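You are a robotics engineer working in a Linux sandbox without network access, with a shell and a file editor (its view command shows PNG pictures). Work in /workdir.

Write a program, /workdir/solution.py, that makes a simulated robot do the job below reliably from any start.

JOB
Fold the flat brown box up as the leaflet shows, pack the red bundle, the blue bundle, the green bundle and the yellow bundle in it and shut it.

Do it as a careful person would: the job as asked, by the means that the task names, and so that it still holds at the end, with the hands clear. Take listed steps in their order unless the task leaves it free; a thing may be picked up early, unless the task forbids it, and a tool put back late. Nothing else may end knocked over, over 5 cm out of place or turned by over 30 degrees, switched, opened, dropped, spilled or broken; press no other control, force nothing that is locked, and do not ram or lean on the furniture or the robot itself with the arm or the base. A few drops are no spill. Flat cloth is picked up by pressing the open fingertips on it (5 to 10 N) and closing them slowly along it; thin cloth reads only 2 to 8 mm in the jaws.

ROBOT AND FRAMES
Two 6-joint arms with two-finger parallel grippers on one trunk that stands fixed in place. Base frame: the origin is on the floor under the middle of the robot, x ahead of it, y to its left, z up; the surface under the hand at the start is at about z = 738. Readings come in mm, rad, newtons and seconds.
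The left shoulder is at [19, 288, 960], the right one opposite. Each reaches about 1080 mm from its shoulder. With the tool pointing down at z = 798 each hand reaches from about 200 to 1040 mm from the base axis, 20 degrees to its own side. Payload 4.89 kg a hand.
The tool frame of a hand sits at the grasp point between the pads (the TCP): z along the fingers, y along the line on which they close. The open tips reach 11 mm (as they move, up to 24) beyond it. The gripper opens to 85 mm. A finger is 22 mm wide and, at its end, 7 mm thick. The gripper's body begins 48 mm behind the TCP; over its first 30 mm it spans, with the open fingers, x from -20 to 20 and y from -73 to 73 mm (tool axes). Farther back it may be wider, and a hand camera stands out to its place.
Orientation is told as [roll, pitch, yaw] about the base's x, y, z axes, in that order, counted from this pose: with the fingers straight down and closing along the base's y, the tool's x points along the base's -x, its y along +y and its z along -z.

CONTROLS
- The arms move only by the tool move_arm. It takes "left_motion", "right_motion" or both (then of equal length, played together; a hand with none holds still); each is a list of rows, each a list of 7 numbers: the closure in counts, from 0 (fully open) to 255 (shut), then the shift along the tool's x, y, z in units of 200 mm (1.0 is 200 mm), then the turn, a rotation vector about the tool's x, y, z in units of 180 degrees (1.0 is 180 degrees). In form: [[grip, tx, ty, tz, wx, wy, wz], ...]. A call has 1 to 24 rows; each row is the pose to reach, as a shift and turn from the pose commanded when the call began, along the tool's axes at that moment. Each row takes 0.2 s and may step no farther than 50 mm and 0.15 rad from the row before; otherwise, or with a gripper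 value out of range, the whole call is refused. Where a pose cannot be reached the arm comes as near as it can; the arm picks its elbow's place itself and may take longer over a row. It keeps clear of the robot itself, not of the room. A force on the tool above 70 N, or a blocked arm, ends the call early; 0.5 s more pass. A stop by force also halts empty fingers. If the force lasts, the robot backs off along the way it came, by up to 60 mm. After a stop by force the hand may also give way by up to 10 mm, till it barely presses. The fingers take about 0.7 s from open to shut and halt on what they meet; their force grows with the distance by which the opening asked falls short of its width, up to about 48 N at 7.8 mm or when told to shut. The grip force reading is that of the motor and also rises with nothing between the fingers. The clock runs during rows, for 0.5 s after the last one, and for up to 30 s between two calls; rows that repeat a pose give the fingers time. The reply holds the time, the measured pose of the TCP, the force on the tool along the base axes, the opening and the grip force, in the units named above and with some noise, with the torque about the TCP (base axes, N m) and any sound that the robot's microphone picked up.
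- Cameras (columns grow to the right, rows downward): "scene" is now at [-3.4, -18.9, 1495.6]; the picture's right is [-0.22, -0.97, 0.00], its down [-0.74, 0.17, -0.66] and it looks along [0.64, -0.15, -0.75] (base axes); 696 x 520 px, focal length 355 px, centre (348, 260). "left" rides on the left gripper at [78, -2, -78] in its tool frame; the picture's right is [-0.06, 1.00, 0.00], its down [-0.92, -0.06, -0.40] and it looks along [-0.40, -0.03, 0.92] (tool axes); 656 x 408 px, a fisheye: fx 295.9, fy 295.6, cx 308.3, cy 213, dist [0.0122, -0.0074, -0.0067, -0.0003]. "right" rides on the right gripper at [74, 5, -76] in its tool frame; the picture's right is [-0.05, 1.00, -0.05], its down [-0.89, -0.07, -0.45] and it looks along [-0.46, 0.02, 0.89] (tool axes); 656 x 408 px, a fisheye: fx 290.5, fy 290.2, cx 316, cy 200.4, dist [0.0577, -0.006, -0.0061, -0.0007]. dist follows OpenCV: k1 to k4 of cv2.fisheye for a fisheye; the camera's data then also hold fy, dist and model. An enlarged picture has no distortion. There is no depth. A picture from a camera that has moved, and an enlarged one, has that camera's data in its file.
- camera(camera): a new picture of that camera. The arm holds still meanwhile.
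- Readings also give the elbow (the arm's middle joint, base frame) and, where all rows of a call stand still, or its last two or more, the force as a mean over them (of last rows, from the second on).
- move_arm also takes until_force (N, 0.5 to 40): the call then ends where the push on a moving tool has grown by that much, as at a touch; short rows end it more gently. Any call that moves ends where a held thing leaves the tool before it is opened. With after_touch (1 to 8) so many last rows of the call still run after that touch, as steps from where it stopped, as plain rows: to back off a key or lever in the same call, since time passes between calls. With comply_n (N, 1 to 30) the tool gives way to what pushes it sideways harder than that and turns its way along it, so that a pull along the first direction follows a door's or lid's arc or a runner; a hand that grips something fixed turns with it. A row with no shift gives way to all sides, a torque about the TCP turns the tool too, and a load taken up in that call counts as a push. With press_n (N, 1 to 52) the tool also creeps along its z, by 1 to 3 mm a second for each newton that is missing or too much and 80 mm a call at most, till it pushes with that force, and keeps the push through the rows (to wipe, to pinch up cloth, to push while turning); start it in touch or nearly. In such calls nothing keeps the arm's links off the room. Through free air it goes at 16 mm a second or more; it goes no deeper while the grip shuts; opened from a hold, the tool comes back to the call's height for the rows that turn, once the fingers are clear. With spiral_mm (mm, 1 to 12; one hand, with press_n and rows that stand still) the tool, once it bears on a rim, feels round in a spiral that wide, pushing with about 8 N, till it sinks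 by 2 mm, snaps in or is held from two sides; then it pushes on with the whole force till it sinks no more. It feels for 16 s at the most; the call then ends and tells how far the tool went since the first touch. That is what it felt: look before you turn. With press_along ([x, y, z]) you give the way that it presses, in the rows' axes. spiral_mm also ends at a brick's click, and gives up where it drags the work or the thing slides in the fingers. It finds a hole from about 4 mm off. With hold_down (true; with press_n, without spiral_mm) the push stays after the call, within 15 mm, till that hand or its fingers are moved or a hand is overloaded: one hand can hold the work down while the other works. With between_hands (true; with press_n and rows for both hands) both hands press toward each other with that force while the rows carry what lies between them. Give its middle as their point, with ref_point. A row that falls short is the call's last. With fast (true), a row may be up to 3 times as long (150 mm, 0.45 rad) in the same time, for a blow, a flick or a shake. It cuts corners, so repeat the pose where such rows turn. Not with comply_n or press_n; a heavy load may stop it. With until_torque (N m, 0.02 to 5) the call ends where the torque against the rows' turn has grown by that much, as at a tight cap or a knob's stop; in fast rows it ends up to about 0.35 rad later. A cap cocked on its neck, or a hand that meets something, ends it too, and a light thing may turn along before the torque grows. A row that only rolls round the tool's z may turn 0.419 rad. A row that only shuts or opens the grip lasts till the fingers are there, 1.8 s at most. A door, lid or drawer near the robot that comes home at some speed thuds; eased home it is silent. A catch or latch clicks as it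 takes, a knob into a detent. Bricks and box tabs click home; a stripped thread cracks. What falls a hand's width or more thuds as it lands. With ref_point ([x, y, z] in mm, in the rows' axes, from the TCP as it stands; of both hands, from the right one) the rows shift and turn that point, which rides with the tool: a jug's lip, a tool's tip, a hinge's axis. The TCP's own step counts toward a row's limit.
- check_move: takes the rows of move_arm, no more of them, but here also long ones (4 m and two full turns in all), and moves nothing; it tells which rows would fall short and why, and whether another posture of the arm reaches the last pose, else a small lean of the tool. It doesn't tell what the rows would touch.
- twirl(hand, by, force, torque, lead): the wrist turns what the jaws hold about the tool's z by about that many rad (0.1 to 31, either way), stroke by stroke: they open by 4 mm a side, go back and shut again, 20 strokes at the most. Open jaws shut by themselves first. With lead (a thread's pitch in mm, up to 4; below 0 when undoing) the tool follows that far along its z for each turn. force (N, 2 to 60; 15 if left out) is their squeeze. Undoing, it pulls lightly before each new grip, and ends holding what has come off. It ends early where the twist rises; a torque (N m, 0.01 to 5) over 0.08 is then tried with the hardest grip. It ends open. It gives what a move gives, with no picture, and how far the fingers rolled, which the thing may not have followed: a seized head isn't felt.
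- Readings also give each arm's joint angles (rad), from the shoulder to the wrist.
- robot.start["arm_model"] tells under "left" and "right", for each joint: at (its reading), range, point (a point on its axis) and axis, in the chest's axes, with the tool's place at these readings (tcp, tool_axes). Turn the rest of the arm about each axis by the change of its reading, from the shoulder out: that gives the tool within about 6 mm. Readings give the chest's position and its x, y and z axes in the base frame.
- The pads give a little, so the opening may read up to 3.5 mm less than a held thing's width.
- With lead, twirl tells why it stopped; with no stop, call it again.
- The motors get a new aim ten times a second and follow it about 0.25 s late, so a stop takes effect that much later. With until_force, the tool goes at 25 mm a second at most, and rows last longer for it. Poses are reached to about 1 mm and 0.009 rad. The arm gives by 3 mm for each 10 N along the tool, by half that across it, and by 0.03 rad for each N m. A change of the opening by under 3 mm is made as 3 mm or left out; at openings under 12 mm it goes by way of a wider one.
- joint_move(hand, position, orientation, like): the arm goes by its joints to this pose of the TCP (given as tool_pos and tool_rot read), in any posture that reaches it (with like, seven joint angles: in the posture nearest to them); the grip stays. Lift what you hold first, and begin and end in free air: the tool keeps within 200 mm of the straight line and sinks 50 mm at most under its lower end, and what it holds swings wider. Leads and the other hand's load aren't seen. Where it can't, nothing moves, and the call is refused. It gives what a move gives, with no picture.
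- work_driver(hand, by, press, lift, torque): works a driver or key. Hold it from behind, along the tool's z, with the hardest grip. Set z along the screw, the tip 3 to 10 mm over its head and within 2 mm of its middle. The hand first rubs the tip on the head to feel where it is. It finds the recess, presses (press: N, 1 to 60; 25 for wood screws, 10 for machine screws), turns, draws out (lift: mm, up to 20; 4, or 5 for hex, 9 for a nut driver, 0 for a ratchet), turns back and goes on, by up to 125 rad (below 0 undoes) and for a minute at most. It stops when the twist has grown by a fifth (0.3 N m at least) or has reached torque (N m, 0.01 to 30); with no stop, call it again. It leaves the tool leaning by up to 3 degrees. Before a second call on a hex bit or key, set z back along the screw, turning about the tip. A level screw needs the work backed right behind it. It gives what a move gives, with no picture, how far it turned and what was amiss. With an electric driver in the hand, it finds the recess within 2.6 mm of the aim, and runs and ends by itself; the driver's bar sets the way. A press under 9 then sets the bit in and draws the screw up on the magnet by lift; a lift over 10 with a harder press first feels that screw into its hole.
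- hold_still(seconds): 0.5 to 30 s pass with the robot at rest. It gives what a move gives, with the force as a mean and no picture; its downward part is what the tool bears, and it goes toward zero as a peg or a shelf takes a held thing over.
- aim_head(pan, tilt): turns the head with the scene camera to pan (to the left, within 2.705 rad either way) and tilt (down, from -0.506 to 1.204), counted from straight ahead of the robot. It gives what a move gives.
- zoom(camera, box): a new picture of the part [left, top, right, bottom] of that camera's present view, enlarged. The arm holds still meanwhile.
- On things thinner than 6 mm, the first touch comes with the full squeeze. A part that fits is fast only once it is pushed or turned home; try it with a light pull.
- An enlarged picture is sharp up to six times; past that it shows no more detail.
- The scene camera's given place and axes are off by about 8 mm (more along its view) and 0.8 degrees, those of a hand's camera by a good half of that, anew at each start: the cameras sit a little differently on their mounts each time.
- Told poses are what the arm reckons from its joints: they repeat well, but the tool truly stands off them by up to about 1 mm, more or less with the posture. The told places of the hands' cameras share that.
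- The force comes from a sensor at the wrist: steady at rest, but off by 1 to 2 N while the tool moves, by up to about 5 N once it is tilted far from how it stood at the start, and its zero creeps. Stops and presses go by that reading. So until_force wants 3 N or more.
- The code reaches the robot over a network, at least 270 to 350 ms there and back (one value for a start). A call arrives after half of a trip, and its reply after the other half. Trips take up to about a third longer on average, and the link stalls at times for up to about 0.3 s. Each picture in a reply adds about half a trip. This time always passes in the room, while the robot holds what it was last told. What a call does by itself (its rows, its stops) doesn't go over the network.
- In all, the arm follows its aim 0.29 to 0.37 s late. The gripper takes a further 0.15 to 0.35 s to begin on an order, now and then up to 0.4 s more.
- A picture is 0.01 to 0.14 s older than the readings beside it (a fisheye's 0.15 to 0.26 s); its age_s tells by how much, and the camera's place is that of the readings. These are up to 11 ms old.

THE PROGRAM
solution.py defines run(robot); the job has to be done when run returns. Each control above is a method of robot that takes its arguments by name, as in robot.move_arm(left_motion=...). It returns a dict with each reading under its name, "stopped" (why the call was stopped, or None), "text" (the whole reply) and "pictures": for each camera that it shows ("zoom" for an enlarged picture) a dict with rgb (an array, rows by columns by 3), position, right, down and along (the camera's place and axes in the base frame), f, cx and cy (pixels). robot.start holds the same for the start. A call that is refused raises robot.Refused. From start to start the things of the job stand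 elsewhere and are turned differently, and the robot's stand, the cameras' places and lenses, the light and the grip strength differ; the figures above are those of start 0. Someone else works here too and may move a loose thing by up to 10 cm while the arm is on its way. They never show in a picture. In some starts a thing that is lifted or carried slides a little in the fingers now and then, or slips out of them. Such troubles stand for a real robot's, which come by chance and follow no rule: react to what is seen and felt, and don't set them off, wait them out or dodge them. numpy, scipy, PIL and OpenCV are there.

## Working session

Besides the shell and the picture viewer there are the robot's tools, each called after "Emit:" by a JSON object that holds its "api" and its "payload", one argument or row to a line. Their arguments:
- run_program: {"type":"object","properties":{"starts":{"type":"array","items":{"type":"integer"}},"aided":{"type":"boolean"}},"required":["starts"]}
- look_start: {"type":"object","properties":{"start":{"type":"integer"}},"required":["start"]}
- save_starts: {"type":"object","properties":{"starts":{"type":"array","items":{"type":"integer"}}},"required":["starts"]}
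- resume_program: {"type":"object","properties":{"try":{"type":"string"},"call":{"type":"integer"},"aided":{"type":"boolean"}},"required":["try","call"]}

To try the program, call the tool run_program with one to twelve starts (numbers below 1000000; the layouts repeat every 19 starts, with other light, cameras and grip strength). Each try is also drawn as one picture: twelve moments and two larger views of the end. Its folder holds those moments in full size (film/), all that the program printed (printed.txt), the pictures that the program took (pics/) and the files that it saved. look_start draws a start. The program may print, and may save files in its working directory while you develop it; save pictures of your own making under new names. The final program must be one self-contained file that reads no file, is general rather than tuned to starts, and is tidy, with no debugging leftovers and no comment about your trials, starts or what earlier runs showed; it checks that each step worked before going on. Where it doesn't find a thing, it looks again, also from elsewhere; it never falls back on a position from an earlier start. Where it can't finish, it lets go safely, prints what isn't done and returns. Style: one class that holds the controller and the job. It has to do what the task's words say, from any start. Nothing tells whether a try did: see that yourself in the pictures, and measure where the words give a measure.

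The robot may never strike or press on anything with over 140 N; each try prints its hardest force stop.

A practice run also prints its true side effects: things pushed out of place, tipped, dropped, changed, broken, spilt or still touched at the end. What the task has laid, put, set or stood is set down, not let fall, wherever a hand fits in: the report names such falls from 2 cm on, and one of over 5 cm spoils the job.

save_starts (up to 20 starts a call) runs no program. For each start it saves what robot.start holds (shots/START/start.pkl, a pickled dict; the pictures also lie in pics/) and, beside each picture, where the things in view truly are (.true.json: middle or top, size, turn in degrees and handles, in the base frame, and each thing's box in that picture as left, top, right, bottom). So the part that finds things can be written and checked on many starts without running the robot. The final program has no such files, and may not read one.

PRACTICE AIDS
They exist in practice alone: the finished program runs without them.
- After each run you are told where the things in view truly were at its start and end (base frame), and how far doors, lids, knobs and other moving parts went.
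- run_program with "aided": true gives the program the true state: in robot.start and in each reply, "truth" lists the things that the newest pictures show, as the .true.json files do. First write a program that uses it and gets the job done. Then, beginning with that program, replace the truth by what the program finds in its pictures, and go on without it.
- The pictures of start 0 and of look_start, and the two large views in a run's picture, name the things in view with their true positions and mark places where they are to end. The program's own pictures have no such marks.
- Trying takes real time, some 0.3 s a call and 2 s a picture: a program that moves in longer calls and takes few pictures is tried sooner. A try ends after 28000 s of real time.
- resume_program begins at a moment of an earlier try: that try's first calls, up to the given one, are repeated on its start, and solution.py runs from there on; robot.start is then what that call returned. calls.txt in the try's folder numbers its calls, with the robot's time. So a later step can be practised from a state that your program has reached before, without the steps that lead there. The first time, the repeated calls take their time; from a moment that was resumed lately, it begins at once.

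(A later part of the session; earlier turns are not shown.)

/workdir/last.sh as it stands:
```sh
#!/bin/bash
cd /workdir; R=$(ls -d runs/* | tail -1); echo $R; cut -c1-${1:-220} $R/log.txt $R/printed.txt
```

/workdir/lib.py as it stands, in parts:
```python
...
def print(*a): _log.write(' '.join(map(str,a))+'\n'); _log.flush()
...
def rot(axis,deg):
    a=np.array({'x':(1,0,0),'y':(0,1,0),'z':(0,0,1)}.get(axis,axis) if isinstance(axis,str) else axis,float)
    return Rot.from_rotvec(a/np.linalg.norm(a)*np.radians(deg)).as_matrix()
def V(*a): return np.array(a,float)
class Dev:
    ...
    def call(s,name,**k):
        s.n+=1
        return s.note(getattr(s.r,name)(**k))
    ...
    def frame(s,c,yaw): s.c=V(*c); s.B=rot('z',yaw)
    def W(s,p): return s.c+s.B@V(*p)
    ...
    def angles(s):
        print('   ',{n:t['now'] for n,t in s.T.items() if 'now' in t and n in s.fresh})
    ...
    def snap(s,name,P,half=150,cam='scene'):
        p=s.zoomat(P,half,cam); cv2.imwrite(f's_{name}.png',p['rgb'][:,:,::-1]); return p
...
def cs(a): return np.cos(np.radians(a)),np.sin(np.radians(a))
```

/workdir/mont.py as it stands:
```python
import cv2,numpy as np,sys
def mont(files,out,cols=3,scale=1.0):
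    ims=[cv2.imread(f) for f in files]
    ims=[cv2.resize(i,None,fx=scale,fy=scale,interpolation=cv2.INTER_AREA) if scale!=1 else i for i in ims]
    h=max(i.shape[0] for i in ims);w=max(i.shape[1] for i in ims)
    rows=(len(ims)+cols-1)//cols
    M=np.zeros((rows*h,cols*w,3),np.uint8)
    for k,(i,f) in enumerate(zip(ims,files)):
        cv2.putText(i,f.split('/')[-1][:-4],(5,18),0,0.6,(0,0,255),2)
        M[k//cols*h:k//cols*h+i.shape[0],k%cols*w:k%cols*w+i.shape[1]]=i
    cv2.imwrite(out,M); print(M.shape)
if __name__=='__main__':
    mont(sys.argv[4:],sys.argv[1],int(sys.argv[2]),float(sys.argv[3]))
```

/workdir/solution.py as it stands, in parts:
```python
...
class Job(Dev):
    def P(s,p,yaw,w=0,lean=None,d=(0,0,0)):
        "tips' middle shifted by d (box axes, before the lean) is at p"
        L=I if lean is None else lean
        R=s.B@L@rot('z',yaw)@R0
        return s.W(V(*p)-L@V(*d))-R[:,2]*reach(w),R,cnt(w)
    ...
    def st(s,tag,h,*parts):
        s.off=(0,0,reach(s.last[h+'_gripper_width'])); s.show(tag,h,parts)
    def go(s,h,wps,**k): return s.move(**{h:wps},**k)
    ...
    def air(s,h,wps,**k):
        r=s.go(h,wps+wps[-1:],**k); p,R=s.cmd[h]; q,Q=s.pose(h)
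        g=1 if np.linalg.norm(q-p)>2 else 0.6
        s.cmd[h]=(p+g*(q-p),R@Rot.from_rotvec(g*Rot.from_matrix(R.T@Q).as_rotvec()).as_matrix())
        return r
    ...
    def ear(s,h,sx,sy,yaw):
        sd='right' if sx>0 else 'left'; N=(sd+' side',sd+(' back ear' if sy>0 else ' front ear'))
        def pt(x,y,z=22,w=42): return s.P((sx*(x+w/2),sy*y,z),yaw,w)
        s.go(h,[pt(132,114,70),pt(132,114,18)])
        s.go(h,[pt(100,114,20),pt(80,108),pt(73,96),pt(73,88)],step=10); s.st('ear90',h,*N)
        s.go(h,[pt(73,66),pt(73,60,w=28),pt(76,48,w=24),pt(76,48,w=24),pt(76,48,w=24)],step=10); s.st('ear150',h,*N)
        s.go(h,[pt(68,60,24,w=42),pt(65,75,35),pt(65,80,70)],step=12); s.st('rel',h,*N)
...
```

```bash
cd /workdir && ./last.sh; R=$(ls -d runs/* | tail -1); python3 mont.py tmp/m.png 2 0.8 $R/s_*.png
```

```text
runs/019_start0
   !! short right [ -2.8   2.3 -21.2]
[5] touch t=91.7 l [ 0.2 14.3 10.1] F[ 0.6 -0.4  2.3] w37.4 box[-1.4 -0.8  2. ] 8.0 t0
[6] hold t=93.2 l [ 0.4 14.5  9.3] F[-3.8 -1.  44.6] w41.0 box[-1.4 -0.8  2. ] 8.0 t0
[9] ear90 t=100.6 r [-93.2 -88.1  22.2] F[ 0.7 -1.6  0.8] w42.1 | left side=74.7 | left front ear=95.6 box[-1.4 -0.8  2. ] 8.0 t0
[10] ear150 t=103.2 r [-87.7 -48.3  21.6] F[-1.7 -2.3 -0.3] w24.1 | left side=89.0 | left front ear=153.1 box[-1.4 -0.8  2. ] 8.0 t0
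[11] rel t=105.5 r [-85.7 -80.1  69.2] F[ 0.8  0.3 -0.1] w42.1 | left side=66.8 | left front ear=81.0 box[-1.4 -0.8  2. ] 8.0 t0
[14] ear90 t=112.3 r [ 94.5 -88.4  22.3] F[ 0.4 -0.9  0.2] w42.1 | right side=80.0 | right front ear=97.7 box[-1.4 -0.8  2. ] 8.0 t0
[15] ear150 t=114.8 r [ 89.5 -47.8  22.5] F[ 0.4 -0.7  0.2] w24.5 | right side=83.7 | right front ear=156.0 box[-1.4 -0.8  2. ] 8.0 t0
[16] rel t=117.2 r [ 86.5 -80.3  70.5] F[ 1.  -0.2 -0.5] w42.1 | right side=70.1 | right front ear=82.8 box[-1.4 -0.8  2. ] 8.0 t0
    {'right back ear': 80.1, 'front wall': 0.1, 'left side': 66.8, 'right side': 70.1, 'wall top': -0.0, 'back wall': 0.0, 'left back ear': 82.6, 'left front ear': 81.0, 'inner wall': -0.0, 'right front ear': 82.8, 'lid'
CALLS 17
[19] edge t=125.1 r [   0.5 -176.9    0.1] F[ -1.1 -17.1   4.6] w0.0 | front wall=-0.0 | wall top=-0.0 | inner wall=-0.0 box[-0.3  0.   2. ] 8.0 t0
[20] pried t=126.3 r [   0.5 -176.2    7.8] F[  2.4 -16.    1.1] w0.0 | front wall=0.6 | wall top=4.4 | inner wall=4.3 box[-0.3  0.   2. ] 8.0 t0
[21] pried t=127.5 r [   0.5 -173.6   16.8] F[  1.9 -16.2   2.6] w0.0 | front wall=0.9 | wall top=10.3 | inner wall=10.1 box[-0.3  0.   2. ] 8.0 t0
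[22] pried t=128.6 r [   0.6 -169.1   25.5] F[ -1.6 -15.3   5. ] w0.0 | front wall=0.8 | wall top=17.9 | inner wall=15.4 box[-0.3  0.   2. ] 8.0 t0
[23] pried t=130.0 r [   0.7 -162.3   33.4] F[  0.5 -12.7   5.8] w0.0 | front wall=-0.0 | wall top=25.3 | inner wall=23.0 box[-0.3  0.   2. ] 8.0 t0
[26] rel t=133.3 r [  -0.  -186.4   31.5] F[ 0.3 -0.  -0.9] w0.0 | front wall=0.5 | wall top=8.5 | inner wall=7.8 box[-0.3  0.   2. ] 8.0 t0
(416, 1114, 3)
```

View /workdir/tmp/m.png

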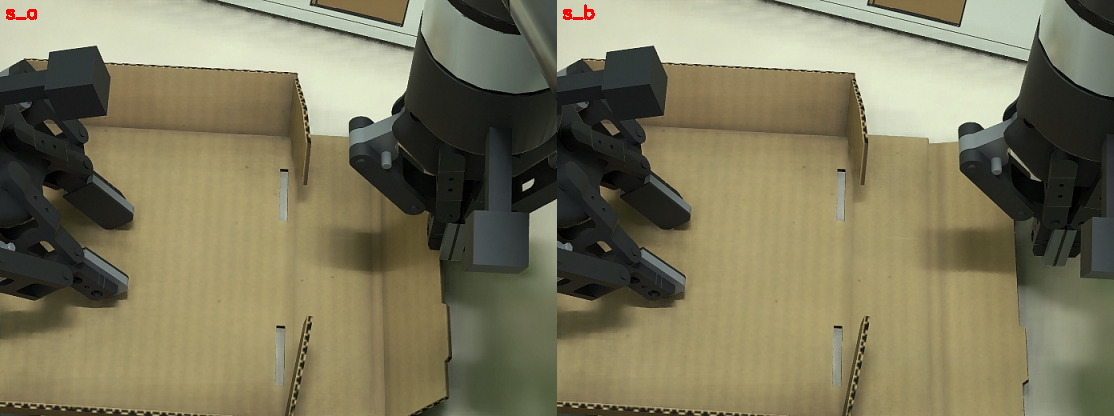

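```bash
cd /workdir && tail -12 runs/019_start0/calls.txt | tr '\n' ';'; cat > exp/e9.py <<'E'
def run(robot):
    s=Job(robot); s.frame([484,111,738],8.2)
    h='right';N=('front wall','wall top','inner wall','right side','right front ear')
    k=dict(yaw=0,lean=rot('x',40),d=6.5*Y)
    pt=lambda y,z: s.P((0,y,z),**k)
    arc=lambda a,r,z0=1.5: pt(-81.5-r*cs(a)[0],z0+r*cs(a)[1])
    s.air(h,[pt(-185,30),pt(-180,11)])
    s.go(h,[pt(-165,9.5),pt(-160,10),arc(15,78),arc(30,76)],step=8); s.st('30',h,*N)
    s.go(h,[arc(45,75),arc(60,75)],step=10); s.st('60',h,*N)
    s.go(h,[arc(75,75),arc(90,75)],step=10); s.st('90',h,*N)
    for a in (110,130,150,170,190):
        s.go(h,[arc(a,33,44.6)],step=6); s.st(str(a),h,*N)
        if a in (130,190): s.snap(str(a),s.W((0,-60,50)),150)
E
cat lib.py steps.py exp/e9.py > solution.py
```

```text
48 117.2 s move_arm;49 120.8 s move_arm;50 122.5 s move_arm;51 125.1 s move_arm;52 126.3 s move_arm;53 127.5 s move_arm;54 128.6 s move_arm;55 130.0 s move_arm;56 130.4 s camera;57 130.9 s zoom;58 133.3 s move_arm;59 133.6 s zoom;
```

Emit:
{"api": "resume_program", "payload": {
  "try": "019_start0",
  "call": 59,
  "aided": true
}}

```text
start 0: the program ran to its end; ended at 151 s after 12 calls; force stops 0; side effects: flat box is still touched; flat box inner is still touched; picture: runs/020_start0/film.png
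truly, at the start (base frame, mm): flat brown box middle [481.0, 111.0, 740.0], turned 9.0 degrees; red bundle middle [639.0, -168.0, 751.0], turned -31.0 degrees; flat brown box inside top [481.0, 112.0, 741.0], turned 9.0 degrees; blue bundle middle [487.0, -483.0, 751.0], turned 57.0 degrees; green bundle middle [707.0, -208.0, 751.0], turned 173.0 degrees; yellow bundle middle [696.0, -357.0, 751.0], turned 179.0 degrees; flat brown box right side middle [598.0, 129.0, 740.0], turned to 0.0 degrees (shut 90.0, open 0.0); leaflet middle [783.0, 136.0, 871.0], turned -97.0 degrees; flat brown box right front ear middle [613.0, 25.0, 740.0], turned to -0.0 degrees (shut 90.0, open 0.0); flat brown box right back ear middle [582.0, 230.0, 740.0], turned to 0.0 degrees (shut 90.0, open 0.0); flat brown box front wall middle [497.0, 9.0, 740.0], turned to -0.0 degrees (shut 90.0, open 0.0); flat brown box back wall middle [465.0, 213.0, 740.0], turned to -0.0 degrees (shut 90.0, open 0.0); flat brown box wall top middle [500.0, -16.0, 740.0], turned to -0.0 degrees (shut 90.0, open 0.0); flat brown box inner wall middle [504.0, -40.0, 740.0], turned to 0.0 degrees (shut 90.0, open 0.0); flat brown box right lid wing middle [557.0, 329.0, 740.0], turned to 0.0 degrees (shut 90.0, open 0.0); flat brown box left side middle [364.0, 93.0, 740.0], turned to 0.0 degrees (shut 90.0, open 0.0)
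truly, at the end (base frame, mm): flat brown box middle [484.0, 111.0, 740.0], turned 8.0 degrees; red bundle middle [639.0, -168.0, 751.0], turned -31.0 degrees; flat brown box inside top [483.0, 113.0, 741.0], turned 8.0 degrees; blue bundle middle [487.0, -483.0, 751.0], turned 57.0 degrees; flat brown box wall top middle [494.0, 40.0, 784.0], turned to 48.3 degrees (shut 90.0, open 0.0); flat brown box inner wall middle [490.0, 63.0, 790.0], turned to 20.6 degrees (shut 90.0, open 0.0); flat brown box front wall middle [494.0, 34.0, 761.0], turned to 98.8 degrees (shut 90.0, open 0.0); flat brown box back wall middle [470.0, 214.0, 740.0], turned to 0.0 degrees (shut 90.0, open 0.0); flat brown box right front ear middle [574.0, 62.0, 766.0], turned to 129.9 degrees (shut 90.0, open 0.0); flat brown box right back ear middle [552.0, 204.0, 767.0], turned to 80.1 degrees (shut 90.0, open 0.0); flat brown box left front ear middle [411.0, 39.0, 766.0], turned to 128.4 degrees (shut 90.0, open 0.0); flat brown box left back ear middle [394.0, 181.0, 767.0], turned to 82.6 degrees (shut 90.0, open 0.0); flat brown box right side middle [586.0, 125.0, 761.0], turned to 73.0 degrees (shut 90.0, open 0.0); flat brown box left side middle [382.0, 97.0, 761.0], turned to 73.8 degrees (shut 90.0, open 0.0); flat brown box lid middle [456.0, 311.0, 740.0], turned to -0.0 degrees (shut 90.0, open 0.0); flat brown box right lid wing middle [563.0, 328.0, 740.0], turned to 0.0 degrees (shut 90.0, open 0.0)
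truly, parts that move: flat brown box right side turns from 90 (shut) to 0 (open) degrees: 0 at the start, 0 to 83.7 on the way, 73 at the end; flat brown box right front ear turns from 90 (shut) to 0 (open) degrees: -0 at the start, -0 to 156 on the way, 129.9 at the end; flat brown box right back ear turns from 90 (shut) to 0 (open) degrees: 0 at the start, 0 to 80.1 on the way, 80.1 at the end; flat brown box front wall turns from 90 (shut) to 0 (open) degrees: -0 at the start, -0 to 99 on the way, 98.8 at the end; flat brown box back wall turns from 90 (shut) to 0 (open) degrees: -0 at the start, -0 to -0 on the way, 0 at the end; flat brown box wall top turns from 90 (shut) to 0 (open) degrees: -0 at the start, -0 to 48.3 on the way, 48.3 at the end; flat brown box inner wall turns from 90 (shut) to 0 (open) degrees: 0 at the start, 0 to 24.3 on the way, 20.6 at the end; flat brown box right lid wing turns from 90 (shut) to 0 (open) degrees: 0 at the start, 0 to 0 on the way, 0 at the end
```

```bash
cd /workdir && ./last.sh; R=$(ls -d runs/* | tail -1); python3 mont.py tmp/m.png 2 0.8 $R/s_*.png
```

```text
runs/020_start0
[2] 30 t=138.7 r [   0.8 -154.5   36.3] F[ 2.4 -7.   1.1] w0.0 | front wall=7.8 | wall top=25.5 | inner wall=22.6 | right side=70.1 | right front ear=82.7 box[0. 0. 2.] 8.0 t0
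[3] 60 t=140.5 r [   1.1 -125.1   62.3] F[ 0.3 -4.1 -0.1] w0.0 | front wall=32.1 | wall top=34.0 | inner wall=23.7 | right side=70.1 | right front ear=82.7 box[0. 0. 2.] 8.0 t0
[4] 90 t=142.3 r [  0.6 -86.9  73.4] F[-0.6 -2.8  1.3] w0.0 | front wall=63.2 | wall top=34.8 | inner wall=22.3 | right side=70.1 | right front ear=82.7 box[0. 0. 2.] 8.0 t0
[5] 110 t=143.7 r [  1.2 -75.6  72.5] F[ 0.1 -2.2  1.9] w0.0 | front wall=72.5 | wall top=34.7 | inner wall=21.7 | right side=70.1 | right front ear=82.7 box[0. 0. 2.] 8.0 t0
[6] 130 t=145.1 r [  0.7 -65.6  67.4] F[-1.  -1.6  4. ] w0.0 | front wall=83.7 | wall top=34.0 | inner wall=20.9 | right side=69.6 | right front ear=92.0 box[0. 0. 2.] 8.0 t0
[9] 150 t=147.5 r [  1.3 -57.8  60.5] F[-0.3 -1.6  7.7] w0.0 | front wall=96.4 | wall top=32.5 | inner wall=18.9 | right side=71.0 | right front ear=111.1 box[0. 0. 2.] 8.0 t0
   !! short right [1.4 0.1 9.2]
[10] 170 t=148.8 r [  1.4 -53.8  55.6] F[-3.6 -0.7 21.4] w0.0 | front wall=98.6 | wall top=41.6 | inner wall=20.6 | right side=71.6 | right front ear=122.4 box[0. 0. 2.] 8.0 t0
   !! short right [ 1.4  1.  18.3]
[11] 190 t=150.2 r [  1.6 -52.6  53.5] F[-5.8  2.7 44.9] w0.0 | front wall=99.0 | wall top=46.8 | inner wall=20.6 | right side=72.4 | right front ear=128.8 box[0. 0. 2.] 8.0 t0
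(416, 1114, 3)
```

View /workdir/tmp/m.png

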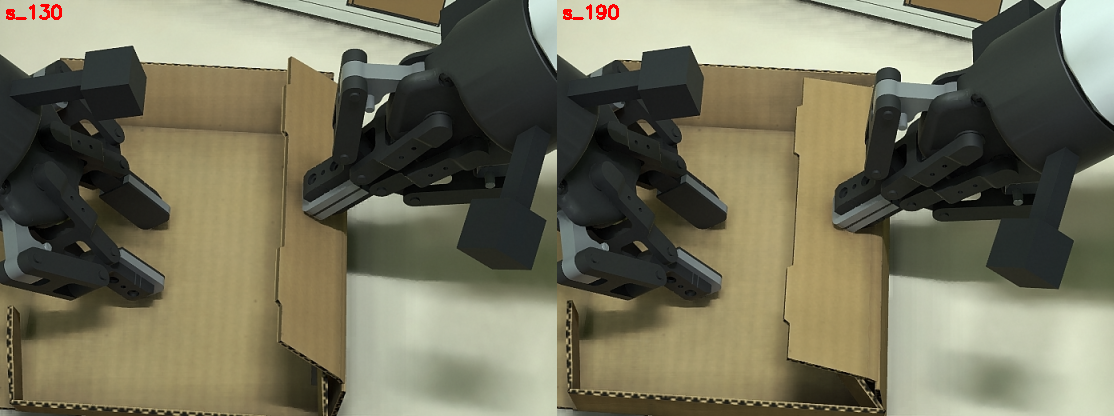

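```bash
cd /workdir && cat > exp/e9.py <<'E'
def run(robot):
    s=Job(robot); s.frame([484,111,738],8.2)
    h='right';N=('front wall','wall top','inner wall','right side','right front ear')
    u=lambda a: V(0,-cs(a)[0],cs(a)[1])
    C=lambda a,b,r: V(0,-81.5,1.5)+43.1*u(a)+6.9*u(a+b-min(22,b/2))+(r-6.9)*u(a+b)+1.5*u(a+b-90)
    lo=lambda p,l,w=44: s.P(p,0,w,rot('x',l),-w/2*Y)
    s.air(h,[lo((0,-195,30),0),lo((0,-215,30),10),lo((0,-190,20),30),lo((0,-182,8),30)][1:])
    s.go(h,[lo((0,-175,5.5),30),lo((0,-168,6),30),lo(C(0,35,38),30),lo(C(0,55,28),30),lo(C(3,75,23),30)],step=6); s.st('75',h,*N)
    s.go(h,[lo(C(15,82,23),30),lo(C(30,88,23),30)],step=6); s.st('30',h,*N)
    s.go(h,[lo(C(45,98,23),22),lo(C(60,110,23),15)],step=6); s.st('60',h,*N)
    s.go(h,[lo(C(72,120,23),15)],step=6); s.st('72',h,*N)
    s.snap('a',s.W((0,-60,50)),150)
    s.go(h,[lo(C(60,95,25),15),lo(C(45,70,25),25),lo(C(30,45,25),35),lo((0,-190,35),35,32)],step=12); s.st('rel',h,*N)
    up=lambda p,l,w=32: s.P(p,0,w,rot('x',l),(w/2+6.5)*Y)
    s.go(h,[up(C(35,60,35),35),up(C(50,80,35),35),up(C(62,95,37),35)],step=8); s.st('p2',h,*N)
    s.go(h,[lo((0,-90,33),20,32)],step=5); s.st('p2',h,*N)
    s.go(h,[lo((0,-85,30),5,32)],step=5); s.st('p2',h,*N)
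    s.snap('b',s.W((0,-60,50)),150)
    s.go(h,[lo((0,-84,12),0,32)],step=5); s.st('p2',h,*N)
    s.go(h,[lo((0,-84,12),0,w) for w in (28,24,20,16,12)]+[s.P((0,-78,12-0.0),0,0)]*4,step=5); s.st('shut',h,*N)
    s.snap('c',s.W((0,-60,50)),150)
    s.go(h,[s.P((0,-78,12),0,30)]*3+[s.P((0,-78,70),0,30)],step=15); s.st('open',h,*N)
    s.snap('d',s.W((0,-60,50)),150)
    s.angles()
E
cat lib.py steps.py exp/e9.py > solution.py
```

```text
(no output)
```

Emit:
{"api": "resume_program", "payload": {
  "try": "019_start0",
  "call": 59,
  "aided": true
}}

```text
start 0: the program ran to its end; ended at 167 s after 17 calls; force stops 0; side effects: flat box is still touched; picture: runs/021_start0/film.png
truly, at the start (base frame, mm): flat brown box middle [481.0, 111.0, 740.0], turned 9.0 degrees; red bundle middle [639.0, -168.0, 751.0], turned -31.0 degrees; flat brown box inside top [481.0, 112.0, 741.0], turned 9.0 degrees; blue bundle middle [487.0, -483.0, 751.0], turned 57.0 degrees; green bundle middle [707.0, -208.0, 751.0], turned 173.0 degrees; yellow bundle middle [696.0, -357.0, 751.0], turned 179.0 degrees; flat brown box right side middle [598.0, 129.0, 740.0], turned to 0.0 degrees (shut 90.0, open 0.0); leaflet middle [783.0, 136.0, 871.0], turned -97.0 degrees; flat brown box right front ear middle [613.0, 25.0, 740.0], turned to -0.0 degrees (shut 90.0, open 0.0); flat brown box right back ear middle [582.0, 230.0, 740.0], turned to 0.0 degrees (shut 90.0, open 0.0); flat brown box front wall middle [497.0, 9.0, 740.0], turned to -0.0 degrees (shut 90.0, open 0.0); flat brown box back wall middle [465.0, 213.0, 740.0], turned to -0.0 degrees (shut 90.0, open 0.0); flat brown box wall top middle [500.0, -16.0, 740.0], turned to -0.0 degrees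 (shut 90.0, open 0.0); flat brown box inner wall middle [504.0, -40.0, 740.0], turned to 0.0 degrees (shut 90.0, open 0.0); flat brown box right lid wing middle [557.0, 329.0, 740.0], turned to 0.0 degrees (shut 90.0, open 0.0); flat brown box left side middle [364.0, 93.0, 740.0], turned to 0.0 degrees (shut 90.0, open 0.0)
truly, at the end (base frame, mm): flat brown box middle [484.0, 111.0, 740.0], turned 8.0 degrees; red bundle middle [639.0, -168.0, 751.0], turned -31.0 degrees; flat brown box inside top [484.0, 113.0, 741.0], turned 8.0 degrees; blue bundle middle [487.0, -483.0, 751.0], turned 57.0 degrees; green bundle middle [707.0, -208.0, 751.0], turned 173.0 degrees; yellow bundle middle [696.0, -357.0, 751.0], turned 179.0 degrees; flat brown box wall top middle [496.0, 25.0, 779.0], turned to 148.1 degrees (shut 90.0, open 0.0); flat brown box front wall middle [495.0, 26.0, 761.0], turned to 79.3 degrees (shut 90.0, open 0.0); flat brown box inner wall middle [494.0, 40.0, 760.0], turned to 4.2 degrees (shut 90.0, open 0.0); flat brown box back wall middle [470.0, 214.0, 740.0], turned to 0.0 degrees (shut 90.0, open 0.0); flat brown box right back ear middle [559.0, 205.0, 771.0], turned to 80.1 degrees (shut 90.0, open 0.0); flat brown box left back ear middle [386.0, 180.0, 771.0], turned to 82.5 degrees (shut 90.0, open 0.0); flat brown box right side middle [591.0, 126.0, 758.0], turned to 57.7 degrees (shut 90.0, open 0.0); flat brown box left side middle [377.0, 97.0, 758.0], turned to 57.2 degrees (shut 90.0, open 0.0); flat brown box right front ear middle [590.0, 72.0, 763.0], turned to 158.2 degrees (shut 90.0, open 0.0); flat brown box left front ear middle [392.0, 45.0, 763.0], turned to 157.9 degrees (shut 90.0, open 0.0)
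truly, parts that move: flat brown box right side turns from 90 (shut) to 0 (open) degrees: 0 at the start, 0 to 70.1 on the way, 57.7 at the end; flat brown box right front ear turns from 90 (shut) to 0 (open) degrees: -0 at the start, -0 to 164.3 on the way, 158.2 at the end; flat brown box right back ear turns from 90 (shut) to 0 (open) degrees: 0 at the start, 0 to 80.1 on the way, 80.1 at the end; flat brown box front wall turns from 90 (shut) to 0 (open) degrees: -0 at the start, -0 to 112.2 on the way, 79.3 at the end; flat brown box back wall turns from 90 (shut) to 0 (open) degrees: -0 at the start, -0 to -0 on the way, 0 at the end; flat brown box wall top turns from 90 (shut) to 0 (open) degrees: -0 at the start, -0 to 157.9 on the way, 148.1 at the end; flat brown box inner wall turns from 90 (shut) to 0 (open) degrees: 0 at the start, -8.5 to 20.2 on the way, 4.2 at the end; flat brown box right lid wing turns from 90 (shut) to 0 (open) degrees: 0 at the start, 0 to 0 on the way, 0 at the end
```

```bash
cd /workdir && ./last.sh 300; R=$(ls -d runs/* | tail -1); python3 mont.py tmp/m.png 2 0.7 $R/s_*.png
```

```text
runs/021_start0
[2] 75 t=139.5 r [  -0.3 -115.4   35.8] F[-1.8 -4.1 -1.2] w44.3 | front wall=15.3 | wall top=23.2 | inner wall=20.2 | right side=70.1 | right front ear=82.7 box[0. 0. 2.] 8.0 t0
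[3] 30 t=141.7 r [ -0.1 -94.1  56.7] F[ 0.4 -5.   0.2] w44.3 | front wall=49.9 | wall top=16.2 | inner wall=12.4 | right side=70.1 | right front ear=82.7 box[0. 0. 2.] 8.0 t0
[4] 60 t=144.2 r [ -0.3 -61.3  53.8] F[ 1.2 -3.6  1.6] w44.3 | front wall=88.0 | wall top=11.7 | inner wall=9.5 | right side=69.5 | right front ear=89.6 box[0. 0. 2.] 8.0 t0
[5] 72 t=145.6 r [  0.4 -53.   50.3] F[-1.1 -6.2  6.2] w44.3 | front wall=99.2 | wall top=10.9 | inner wall=9.4 | right side=68.2 | right front ear=120.8 box[0. 0. 2.] 8.0 t0
[8] rel t=150.5 r [  -0.1 -177.4   43.8] F[-0.1 -0.9 -1. ] w32.0 | front wall=39.4 | wall top=7.3 | inner wall=6.9 | right side=65.8 | right front ear=82.7 box[0. 0. 2.] 8.0 t0
[9] p2 t=154.0 r [  0.  -88.4  45.9] F[-0.4 -2.9  1.9] w32.0 | front wall=97.0 | wall top=12.0 | inner wall=9.3 | right side=65.8 | right front ear=106.7 box[0. 0. 2.] 8.0 t0
[10] p2 t=155.8 r [  0.7 -75.6  43.5] F[-2.  -3.6 10.2] w32.4 | front wall=109.9 | wall top=22.6 | inner wall=12.7 | right side=62.7 | right front ear=152.6 box[0. 0. 2.] 8.0 t0
   !! short right [0.5 2.8 9. ]
[11] p2 t=157.3 r [  0.9 -66.   40.6] F[-2.5  5.2 16.9] w33.5 | front wall=112.2 | wall top=52.2 | inner wall=13.9 | right side=58.2 | right front ear=152.9 box[0. 0. 2.] 8.0 t0
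   !! short right [ 1.  -0.3  7.7]
[13] p2 t=160.3 r [  1.  -68.7  20.4] F[-2.5 -4.6 18.6] w38.9 | front wall=89.9 | wall top=122.2 | inner wall=11.7 | right side=57.8 | right front ear=164.3 box[0. 0. 2.] 8.0 t0
   !! short right [0.6 2.  6.6]
[14] shut t=163.1 r [  1.  -75.8  19.4] F[ 0.2  1.8 13.3] w34.9 | front wall=81.8 | wall top=157.8 | inner wall=-8.4 | right side=57.7 | right front ear=159.2 box[0. 0. 2.] 8.0 t0
   >> 16 stopped in row 7 (right hand): the held thing left the tool; the commanded pose is now the | 
[16] open t=166.6 r [ -0.1 -78.2  63.3] F[ 0.6  0.  -0.6] w29.2 | front wall=79.6 | wall top=148.1 | inner wall=4.2 | right side=57.7 | right front ear=158.2 box[0. 0. 2.] 8.0 t0
    {'inner wall': 4.2, 'back wall': 0.0, 'wall top': 148.1, 'right back ear': 80.1, 'left back ear': 82.5, 'front wall': 79.5, 'right side': 57.7, 'left side': 57.2, 'right front ear': 158.2, 'left front ear': 157.9}
(728, 974, 3)
```

View /workdir/tmp/m.png

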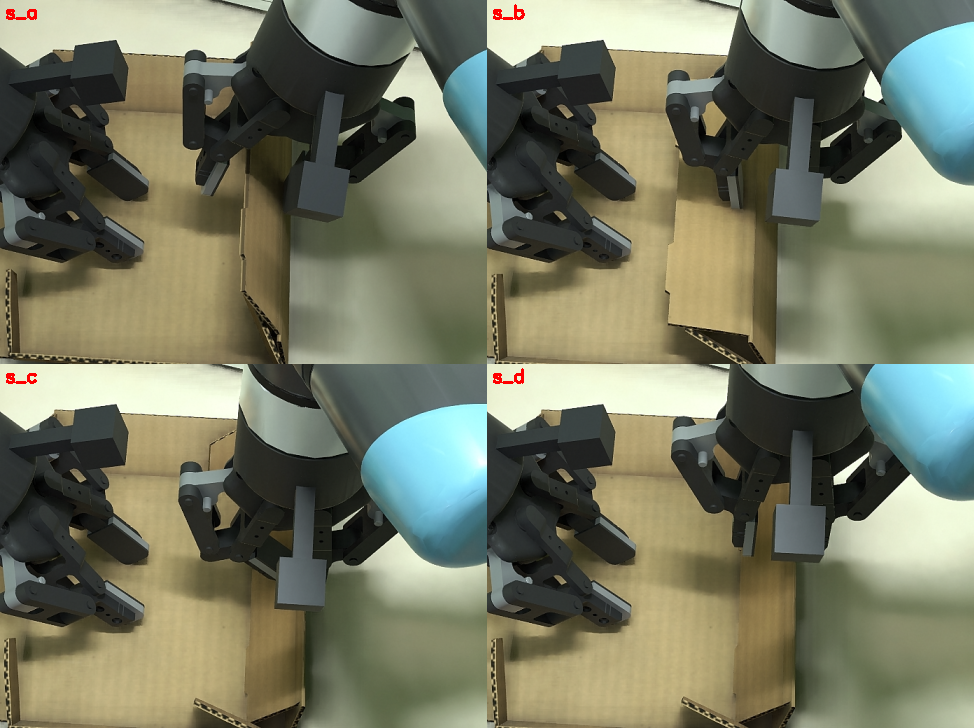

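```bash
cd /workdir && cat > exp/e10.py <<'E'
def run(robot):
    s=Job(robot); s.frame([480.7,110.7,738],8.75)
    h='left';sx=1;o=X*sx;hinge=V(96.5*sx,35,1.5);N=('right side','right front ear','right back ear')
    w=56;k=dict(yaw=-90,w=w,d=o*w/2,lean=rot('y',4*sx))
    pt=lambda a,r,dz=0: s.P(hinge+o*(r*cs(a)[0]+1.5*cs(a)[1])+Z*(r*cs(a)[1]-1.5*cs(a)[0]+dz),**k)
    s.go(h,[pt(15,42,-9),pt(30,42,-9),pt(45,42,-9),pt(60,42,-9),pt(75,42,-8),pt(90,34),pt(105,34),pt(120,34)]+[pt(136,34)]*2,step=7); s.st('over',h,*N)
    back=[pt(115,34),pt(95,34),pt(75,40,-8),pt(60,43,-9)]
    s.go(h,back,step=14); s.st('rel',h,*N)
    s.go(h,back[::-1]+[pt(136,34)],step=14)
    s.call('hold_still',seconds=15); s.st('over',h,*N)
    s.go(h,back,step=14); s.st('rel',h,*N)
    for a in (155,168,180):
        s.go(h,back[::-1]+[pt(136,34),pt(150,34),pt(a,34),pt(a,34)],step=14); s.st('over',h,*N)
        if a==180: s.snap('a',s.W((60,0,30)),170)
        s.go(h,[pt(150,34),pt(136,34)]+back,step=14); s.st('rel',h,*N)
    s.ear(h,1,1,-90)
E
cat lib.py steps.py exp/e10.py > solution.py
```

```text
(no output)
```

Emit:
{"api": "resume_program", "payload": {
  "try": "017_start0",
  "call": 10,
  "aided": true
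}}

```text
start 0: the program ran to its end; ended at 76 s after 17 calls; force stops 0; side effects: flat box is still touched; picture: runs/022_start0/film.png
truly, at the start (base frame, mm): flat brown box middle [481.0, 111.0, 740.0], turned 9.0 degrees; red bundle middle [639.0, -168.0, 751.0], turned -31.0 degrees; flat brown box inside top [481.0, 112.0, 741.0], turned 9.0 degrees; blue bundle middle [487.0, -483.0, 751.0], turned 57.0 degrees; green bundle middle [707.0, -208.0, 751.0], turned 173.0 degrees; yellow bundle middle [696.0, -357.0, 751.0], turned 179.0 degrees; flat brown box right side middle [598.0, 129.0, 740.0], turned to 0.0 degrees (shut 90.0, open 0.0); leaflet middle [783.0, 136.0, 871.0], turned -97.0 degrees; flat brown box right front ear middle [613.0, 25.0, 740.0], turned to -0.0 degrees (shut 90.0, open 0.0); flat brown box right back ear middle [582.0, 230.0, 740.0], turned to 0.0 degrees (shut 90.0, open 0.0); flat brown box front wall middle [497.0, 9.0, 740.0], turned to -0.0 degrees (shut 90.0, open 0.0); flat brown box back wall middle [465.0, 213.0, 740.0], turned to -0.0 degrees (shut 90.0, open 0.0); flat brown box wall top middle [500.0, -16.0, 740.0], turned to -0.0 degrees (shut 90.0, open 0.0); flat brown box inner wall middle [504.0, -40.0, 740.0], turned to 0.0 degrees (shut 90.0, open 0.0); flat brown box right lid wing middle [557.0, 329.0, 740.0], turned to 0.0 degrees (shut 90.0, open 0.0); flat brown box left side middle [364.0, 93.0, 740.0], turned to 0.0 degrees (shut 90.0, open 0.0)
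truly, at the end (base frame, mm): flat brown box middle [482.0, 111.0, 740.0], turned 9.0 degrees; red bundle middle [639.0, -168.0, 751.0], turned -31.0 degrees; flat brown box inside top [481.0, 113.0, 741.0], turned 9.0 degrees; blue bundle middle [487.0, -483.0, 751.0], turned 57.0 degrees; green bundle middle [707.0, -208.0, 751.0], turned 173.0 degrees; yellow bundle middle [696.0, -357.0, 751.0], turned 179.0 degrees; flat brown box right back ear middle [544.0, 203.0, 764.0], turned to 81.4 degrees (shut 90.0, open 0.0); flat brown box front wall middle [497.0, 9.0, 740.0], turned to 0.0 degrees (shut 90.0, open 0.0); flat brown box right side middle [580.0, 126.0, 761.0], turned to 82.6 degrees (shut 90.0, open 0.0); flat brown box wall top middle [501.0, -16.0, 740.0], turned to -0.0 degrees (shut 90.0, open 0.0); flat brown box left side middle [365.0, 93.0, 740.0], turned to 0.0 degrees (shut 90.0, open 0.0); flat brown box back wall middle [466.0, 213.0, 740.0], turned to 0.0 degrees (shut 90.0, open 0.0); flat brown box inner wall middle [505.0, -40.0, 740.0], turned to -0.0 degrees (shut 90.0, open 0.0); flat brown box right front ear middle [611.0, 30.0, 759.0], turned to -38.2 degrees (shut 90.0, open 0.0); flat brown box left front ear middle [381.0, -11.0, 740.0], turned to -0.0 degrees (shut 90.0, open 0.0); flat brown box right lid wing middle [558.0, 329.0, 740.0], turned to 0.0 degrees (shut 90.0, open 0.0)
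truly, parts that move: flat brown box right side turns from 90 (shut) to 0 (open) degrees: 0 at the start, 0 to 160.4 on the way, 82.6 at the end; flat brown box right front ear turns from 90 (shut) to 0 (open) degrees: -0 at the start, -76.9 to -0 on the way, -38.2 at the end; flat brown box right back ear turns from 90 (shut) to 0 (open) degrees: 0 at the start, -76.9 to 153.4 on the way, 81.4 at the end; flat brown box front wall turns from 90 (shut) to 0 (open) degrees: -0 at the start, -0 to -0 on the way, 0 at the end; flat brown box back wall turns from 90 (shut) to 0 (open) degrees: -0 at the start, -0 to -0 on the way, 0 at the end; flat brown box wall top turns from 90 (shut) to 0 (open) degrees: -0 at the start, -0 to -0 on the way, -0 at the end; flat brown box inner wall turns from 90 (shut) to 0 (open) degrees: 0 at the start, 0 to 0 on the way, -0 at the end; flat brown box right lid wing turns from 90 (shut) to 0 (open) degrees: 0 at the start, 0 to 0 on the way, 0 at the end
```

```bash
cd /workdir && ./last.sh 300
```

```text
runs/022_start0
[1] over t=28.4 l [46.9 34.5 29.8] F[2.4 1.  4. ] w56.5 | right side=129.7 | right front ear=0.0 | right back ear=0.0 box[0.3 0.3 2. ] 9.0 t0
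[2] rel t=30.2 l [92.2 34.8 30.9] F[-0.1  0.   0.5] w56.2 | right side=66.7 | right front ear=0.0 | right back ear=0.0 box[0.3 0.3 2. ] 9.0 t0
[4] over t=48.0 l [46.5 34.7 29.1] F[4.5 0.9 1.5] w56.5 | right side=131.0 | right front ear=0.0 | right back ear=0.0 box[0.3 0.3 2. ] 9.0 t0
[5] rel t=49.8 l [92.3 34.7 31.1] F[ 0.2 -0.4  0.3] w56.2 | right side=77.8 | right front ear=0.0 | right back ear=0.0 box[0.3 0.3 2. ] 9.0 t0
[6] over t=52.3 l [41.9 34.8 24.3] F[7.6 2.  9.9] w56.9 | right side=141.4 | right front ear=-13.3 | right back ear=-13.3 box[0.3 0.3 2. ] 9.0 t0
[7] rel t=54.5 l [92.  34.9 31.4] F[-0.4  0.7  0. ] w56.2 | right side=81.0 | right front ear=-3.0 | right back ear=-3.0 box[0.3 0.3 2. ] 9.0 t0
   !! short left [4.4 0.4 9.1]
[8] over t=57.1 l [40.7 34.7 21.4] F[ 6.9  4.1 19.3] w57.6 | right side=146.5 | right front ear=-26.0 | right back ear=-25.9 box[0.3 0.3 2. ] 9.0 t0
[9] rel t=59.3 l [91.4 35.2 30.7] F[ 0.1 -0.1 -0.4] w56.2 | right side=83.9 | right front ear=-14.5 | right back ear=-14.5 box[0.3 0.3 2. ] 9.0 t0
   !! short left [4.9 0.5 8.7]
[10] over t=62.1 l [40.2 34.8 13.9] F[ 7.1  3.3 16.9] w57.6 | right side=159.0 | right front ear=-69.1 | right back ear=-69.0 box[0.3 0.3 2. ] 9.0 t0
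[13] rel t=65.5 l [91.2 35.1 30.7] F[ 0.2  0.2 -0.1] w56.2 | right side=90.7 | right front ear=-38.4 | right back ear=-38.4 box[0.3 0.3 2. ] 9.0 t0
[15] ear90 t=70.7 l [94.2 88.6 22.2] F[ 0.7  1.  -0.5] w42.1 | right side=90.4 | right back ear=95.8 box[1.3 0.1 2. ] 9.0 t0
[16] ear150 t=73.3 l [88.  48.3 22.2] F[0.2 0.4 0.1] w24.1 | right side=88.1 | right back ear=153.4 box[1.3 0.1 2. ] 9.0 t0
[17] rel t=75.6 l [85.6 80.5 70.3] F[ 0.2  0.2 -1.1] w42.1 | right side=82.6 | right back ear=81.4 box[1.3 0.1 2. ] 9.0 t0
```

```bash
cd /workdir && cat > exp/e10.py <<'E'
def run(robot):
    s=Job(robot); s.frame([480.7,110.7,738],8.75)
    h='left';sx=1;o=X*sx;hinge=V(96.5*sx,35,1.5);N=('right side','right front ear')
    w=56;k=dict(yaw=-90,w=w,d=o*w/2,lean=rot('y',4*sx))
    pt=lambda a,r,dz=0: s.P(hinge+o*(r*cs(a)[0]+1.5*cs(a)[1])+Z*(r*cs(a)[1]-1.5*cs(a)[0]+dz),**k)
    s.go(h,[pt(15,42,-9),pt(30,42,-9),pt(45,42,-9),pt(60,42,-9),pt(75,42,-8),pt(90,34),pt(105,34),pt(120,34)]+[pt(143,34)]*2,step=7); s.st('over',h,*N)
    back=[pt(115,34),pt(95,34),pt(75,40,-8),pt(60,43,-9)]
    for t in (4,10,15,30,30):
        t0=time.time(); s.call('hold_still',seconds=t); s.st('over',h,*N); print(time.time()-t0)
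        s.go(h,back,step=14); s.st('rel',h,*N)
        if t==30: s.call('hold_still',seconds=10); s.st('wait',h,*N)
        s.go(h,back[::-1]+[pt(130,34),pt(143,34)],step=14)
E
cat lib.py steps.py exp/e10.py > solution.py
```

```text
(no output)
```

Emit:
{"api": "resume_program", "payload": {
  "try": "017_start0",
  "call": 10,
  "aided": true
}}

```text
start 0: the program ran to its end; ended at 164 s after 18 calls; force stops 0; side effects: flat box is still touched; flat box right side is still touched; picture: runs/023_start0/film.png
truly, at the start (base frame, mm): flat brown box middle [481.0, 111.0, 740.0], turned 9.0 degrees; red bundle middle [639.0, -168.0, 751.0], turned -31.0 degrees; flat brown box inside top [481.0, 112.0, 741.0], turned 9.0 degrees; blue bundle middle [487.0, -483.0, 751.0], turned 57.0 degrees; green bundle middle [707.0, -208.0, 751.0], turned 173.0 degrees; yellow bundle middle [696.0, -357.0, 751.0], turned 179.0 degrees; flat brown box right side middle [598.0, 129.0, 740.0], turned to 0.0 degrees (shut 90.0, open 0.0); leaflet middle [783.0, 136.0, 871.0], turned -97.0 degrees; flat brown box right front ear middle [613.0, 25.0, 740.0], turned to -0.0 degrees (shut 90.0, open 0.0); flat brown box right back ear middle [582.0, 230.0, 740.0], turned to 0.0 degrees (shut 90.0, open 0.0); flat brown box front wall middle [497.0, 9.0, 740.0], turned to -0.0 degrees (shut 90.0, open 0.0); flat brown box back wall middle [465.0, 213.0, 740.0], turned to -0.0 degrees (shut 90.0, open 0.0); flat brown box wall top middle [500.0, -16.0, 740.0], turned to -0.0 degrees (shut 90.0, open 0.0); flat brown box inner wall middle [504.0, -40.0, 740.0], turned to 0.0 degrees (shut 90.0, open 0.0); flat brown box right lid wing middle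 [557.0, 329.0, 740.0], turned to 0.0 degrees (shut 90.0, open 0.0); flat brown box left side middle [364.0, 93.0, 740.0], turned to 0.0 degrees (shut 90.0, open 0.0)
truly, at the end (base frame, mm): flat brown box middle [482.0, 111.0, 740.0], turned 9.0 degrees; red bundle middle [639.0, -168.0, 751.0], turned -31.0 degrees; flat brown box inside top [482.0, 113.0, 741.0], turned 9.0 degrees; blue bundle middle [487.0, -483.0, 751.0], turned 57.0 degrees; green bundle middle [707.0, -208.0, 751.0], turned 173.0 degrees; yellow bundle middle [696.0, -357.0, 751.0], turned 179.0 degrees; flat brown box right side middle [562.0, 123.0, 755.0], turned to 136.3 degrees (shut 90.0, open 0.0); flat brown box right back ear middle [547.0, 225.0, 756.0], turned to -3.3 degrees (shut 90.0, open 0.0); flat brown box front wall middle [498.0, 9.0, 740.0], turned to -0.0 degrees (shut 90.0, open 0.0); flat brown box back wall middle [466.0, 213.0, 740.0], turned to 0.0 degrees (shut 90.0, open 0.0); flat brown box wall top middle [501.0, -16.0, 740.0], turned to -0.0 degrees (shut 90.0, open 0.0); flat brown box right front ear middle [579.0, 19.0, 756.0], turned to -3.4 degrees (shut 90.0, open 0.0); flat brown box left side middle [365.0, 93.0, 740.0], turned to 0.0 degrees (shut 90.0, open 0.0); flat brown box inner wall middle [505.0, -40.0, 740.0], turned to -0.0 degrees (shut 90.0, open 0.0); flat brown box left front ear middle [381.0, -11.0, 740.0], turned to -0.0 degrees (shut 90.0, open 0.0); flat brown box left back ear middle [350.0, 194.0, 740.0], turned to 0.0 degrees (shut 90.0, open 0.0)
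truly, parts that move: flat brown box right side turns from 90 (shut) to 0 (open) degrees: 0 at the start, 0 to 136.6 on the way, 136.3 at the end; flat brown box right front ear turns from 90 (shut) to 0 (open) degrees: -0 at the start, -4.6 to -0 on the way, -3.4 at the end; flat brown box right back ear turns from 90 (shut) to 0 (open) degrees: 0 at the start, -4.6 to 0 on the way, -3.3 at the end; flat brown box front wall turns from 90 (shut) to 0 (open) degrees: -0 at the start, -0 to -0 on the way, -0 at the end; flat brown box back wall turns from 90 (shut) to 0 (open) degrees: -0 at the start, -0 to -0 on the way, 0 at the end; flat brown box wall top turns from 90 (shut) to 0 (open) degrees: -0 at the start, -0 to -0 on the way, -0 at the end; flat brown box inner wall turns from 90 (shut) to 0 (open) degrees: 0 at the start, 0 to 0 on the way, -0 at the end; flat brown box right lid wing turns from 90 (shut) to 0 (open) degrees: 0 at the start, 0 to 0 on the way, 0 at the end
```

```bash
cd /workdir && ./last.sh 130
```

```text
runs/023_start0
[1] over t=28.4 l [44.3 34.5 27.5] F[3.9 1.3 4.6] w56.5 | right side=135.0 | right front ear=-1.3 box[0.3 0.3 2. ] 9.0 t0
[2] over t=33.3 l [44.1 34.5 27.3] F[3.7 0.9 4.2] w56.5 | right side=135.7 | right front ear=-2.8 box[0.3 0.3 2. ] 9.0 t0
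7.256630897521973
[3] rel t=35.2 l [91.7 35.3 30.6] F[ 0.3 -0.1  0.6] w56.2 | right side=78.6 | right front ear=-1.2 box[0.3 0.3 2. ] 9.0 t0
[5] over t=48.3 l [44.  34.5 26.9] F[4.6 1.7 3.4] w56.5 | right side=136.2 | right front ear=-3.8 box[0.3 0.3 2. ] 9.0 t0
15.89042615890503
[6] rel t=50.3 l [91.6 34.6 31.3] F[-0.6 -0.1  0. ] w56.2 | right side=81.1 | right front ear=-1.1 box[0.3 0.3 2. ] 9.0 t0
[8] over t=68.3 l [43.9 34.7 27.2] F[5.  0.4 4.4] w56.5 | right side=136.3 | right front ear=-3.9 box[0.3 0.3 2. ] 9.0 t0
22.011138439178467
[9] rel t=70.3 l [91.2 34.6 30.6] F[-0.1  0.4  0.6] w56.2 | right side=81.2 | right front ear=-1.1 box[0.3 0.3 2. ] 9.0 t0
[11] over t=103.3 l [44.1 34.4 27.2] F[4.4 1.4 4.1] w56.5 | right side=136.3 | right front ear=-3.9 box[1.3 0.1 2. ] 9.0 t0
48.437333822250366
[12] rel t=105.3 l [91.5 34.9 30.9] F[ 0.2 -0.1  0.3] w56.2 | right side=81.2 | right front ear=-1.0 box[1.3 0.1 2. ] 9.0 t0
[13] wait t=116.2 l [91.4 34.8 31. ] F[ 0.3 -0.1  0.1] w56.2 | right side=81.1 | right front ear=-1.0 box[1.3 0.1 2. ] 9.0 t0
[15] over t=149.2 l [44.  34.6 27.2] F[3.9 1.  4.8] w56.5 | right side=136.6 | right front ear=-4.6 box[1.3 0.1 2. ] 9.0 t0
46.628607511520386
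[16] rel t=151.2 l [91.5 35.1 31.5] F[-0.2  0.3  0. ] w56.2 | right side=81.4 | right front ear=-1.0 box[1.3 0.1 2. ] 9.0 t0
[17] wait t=162.1 l [91.5 35.1 31.5] F[ 0.2  0.4 -0.1] w56.2 | right side=81.4 | right front ear=-0.9 box[1.3 0.1 2. ] 9.0 t0
```

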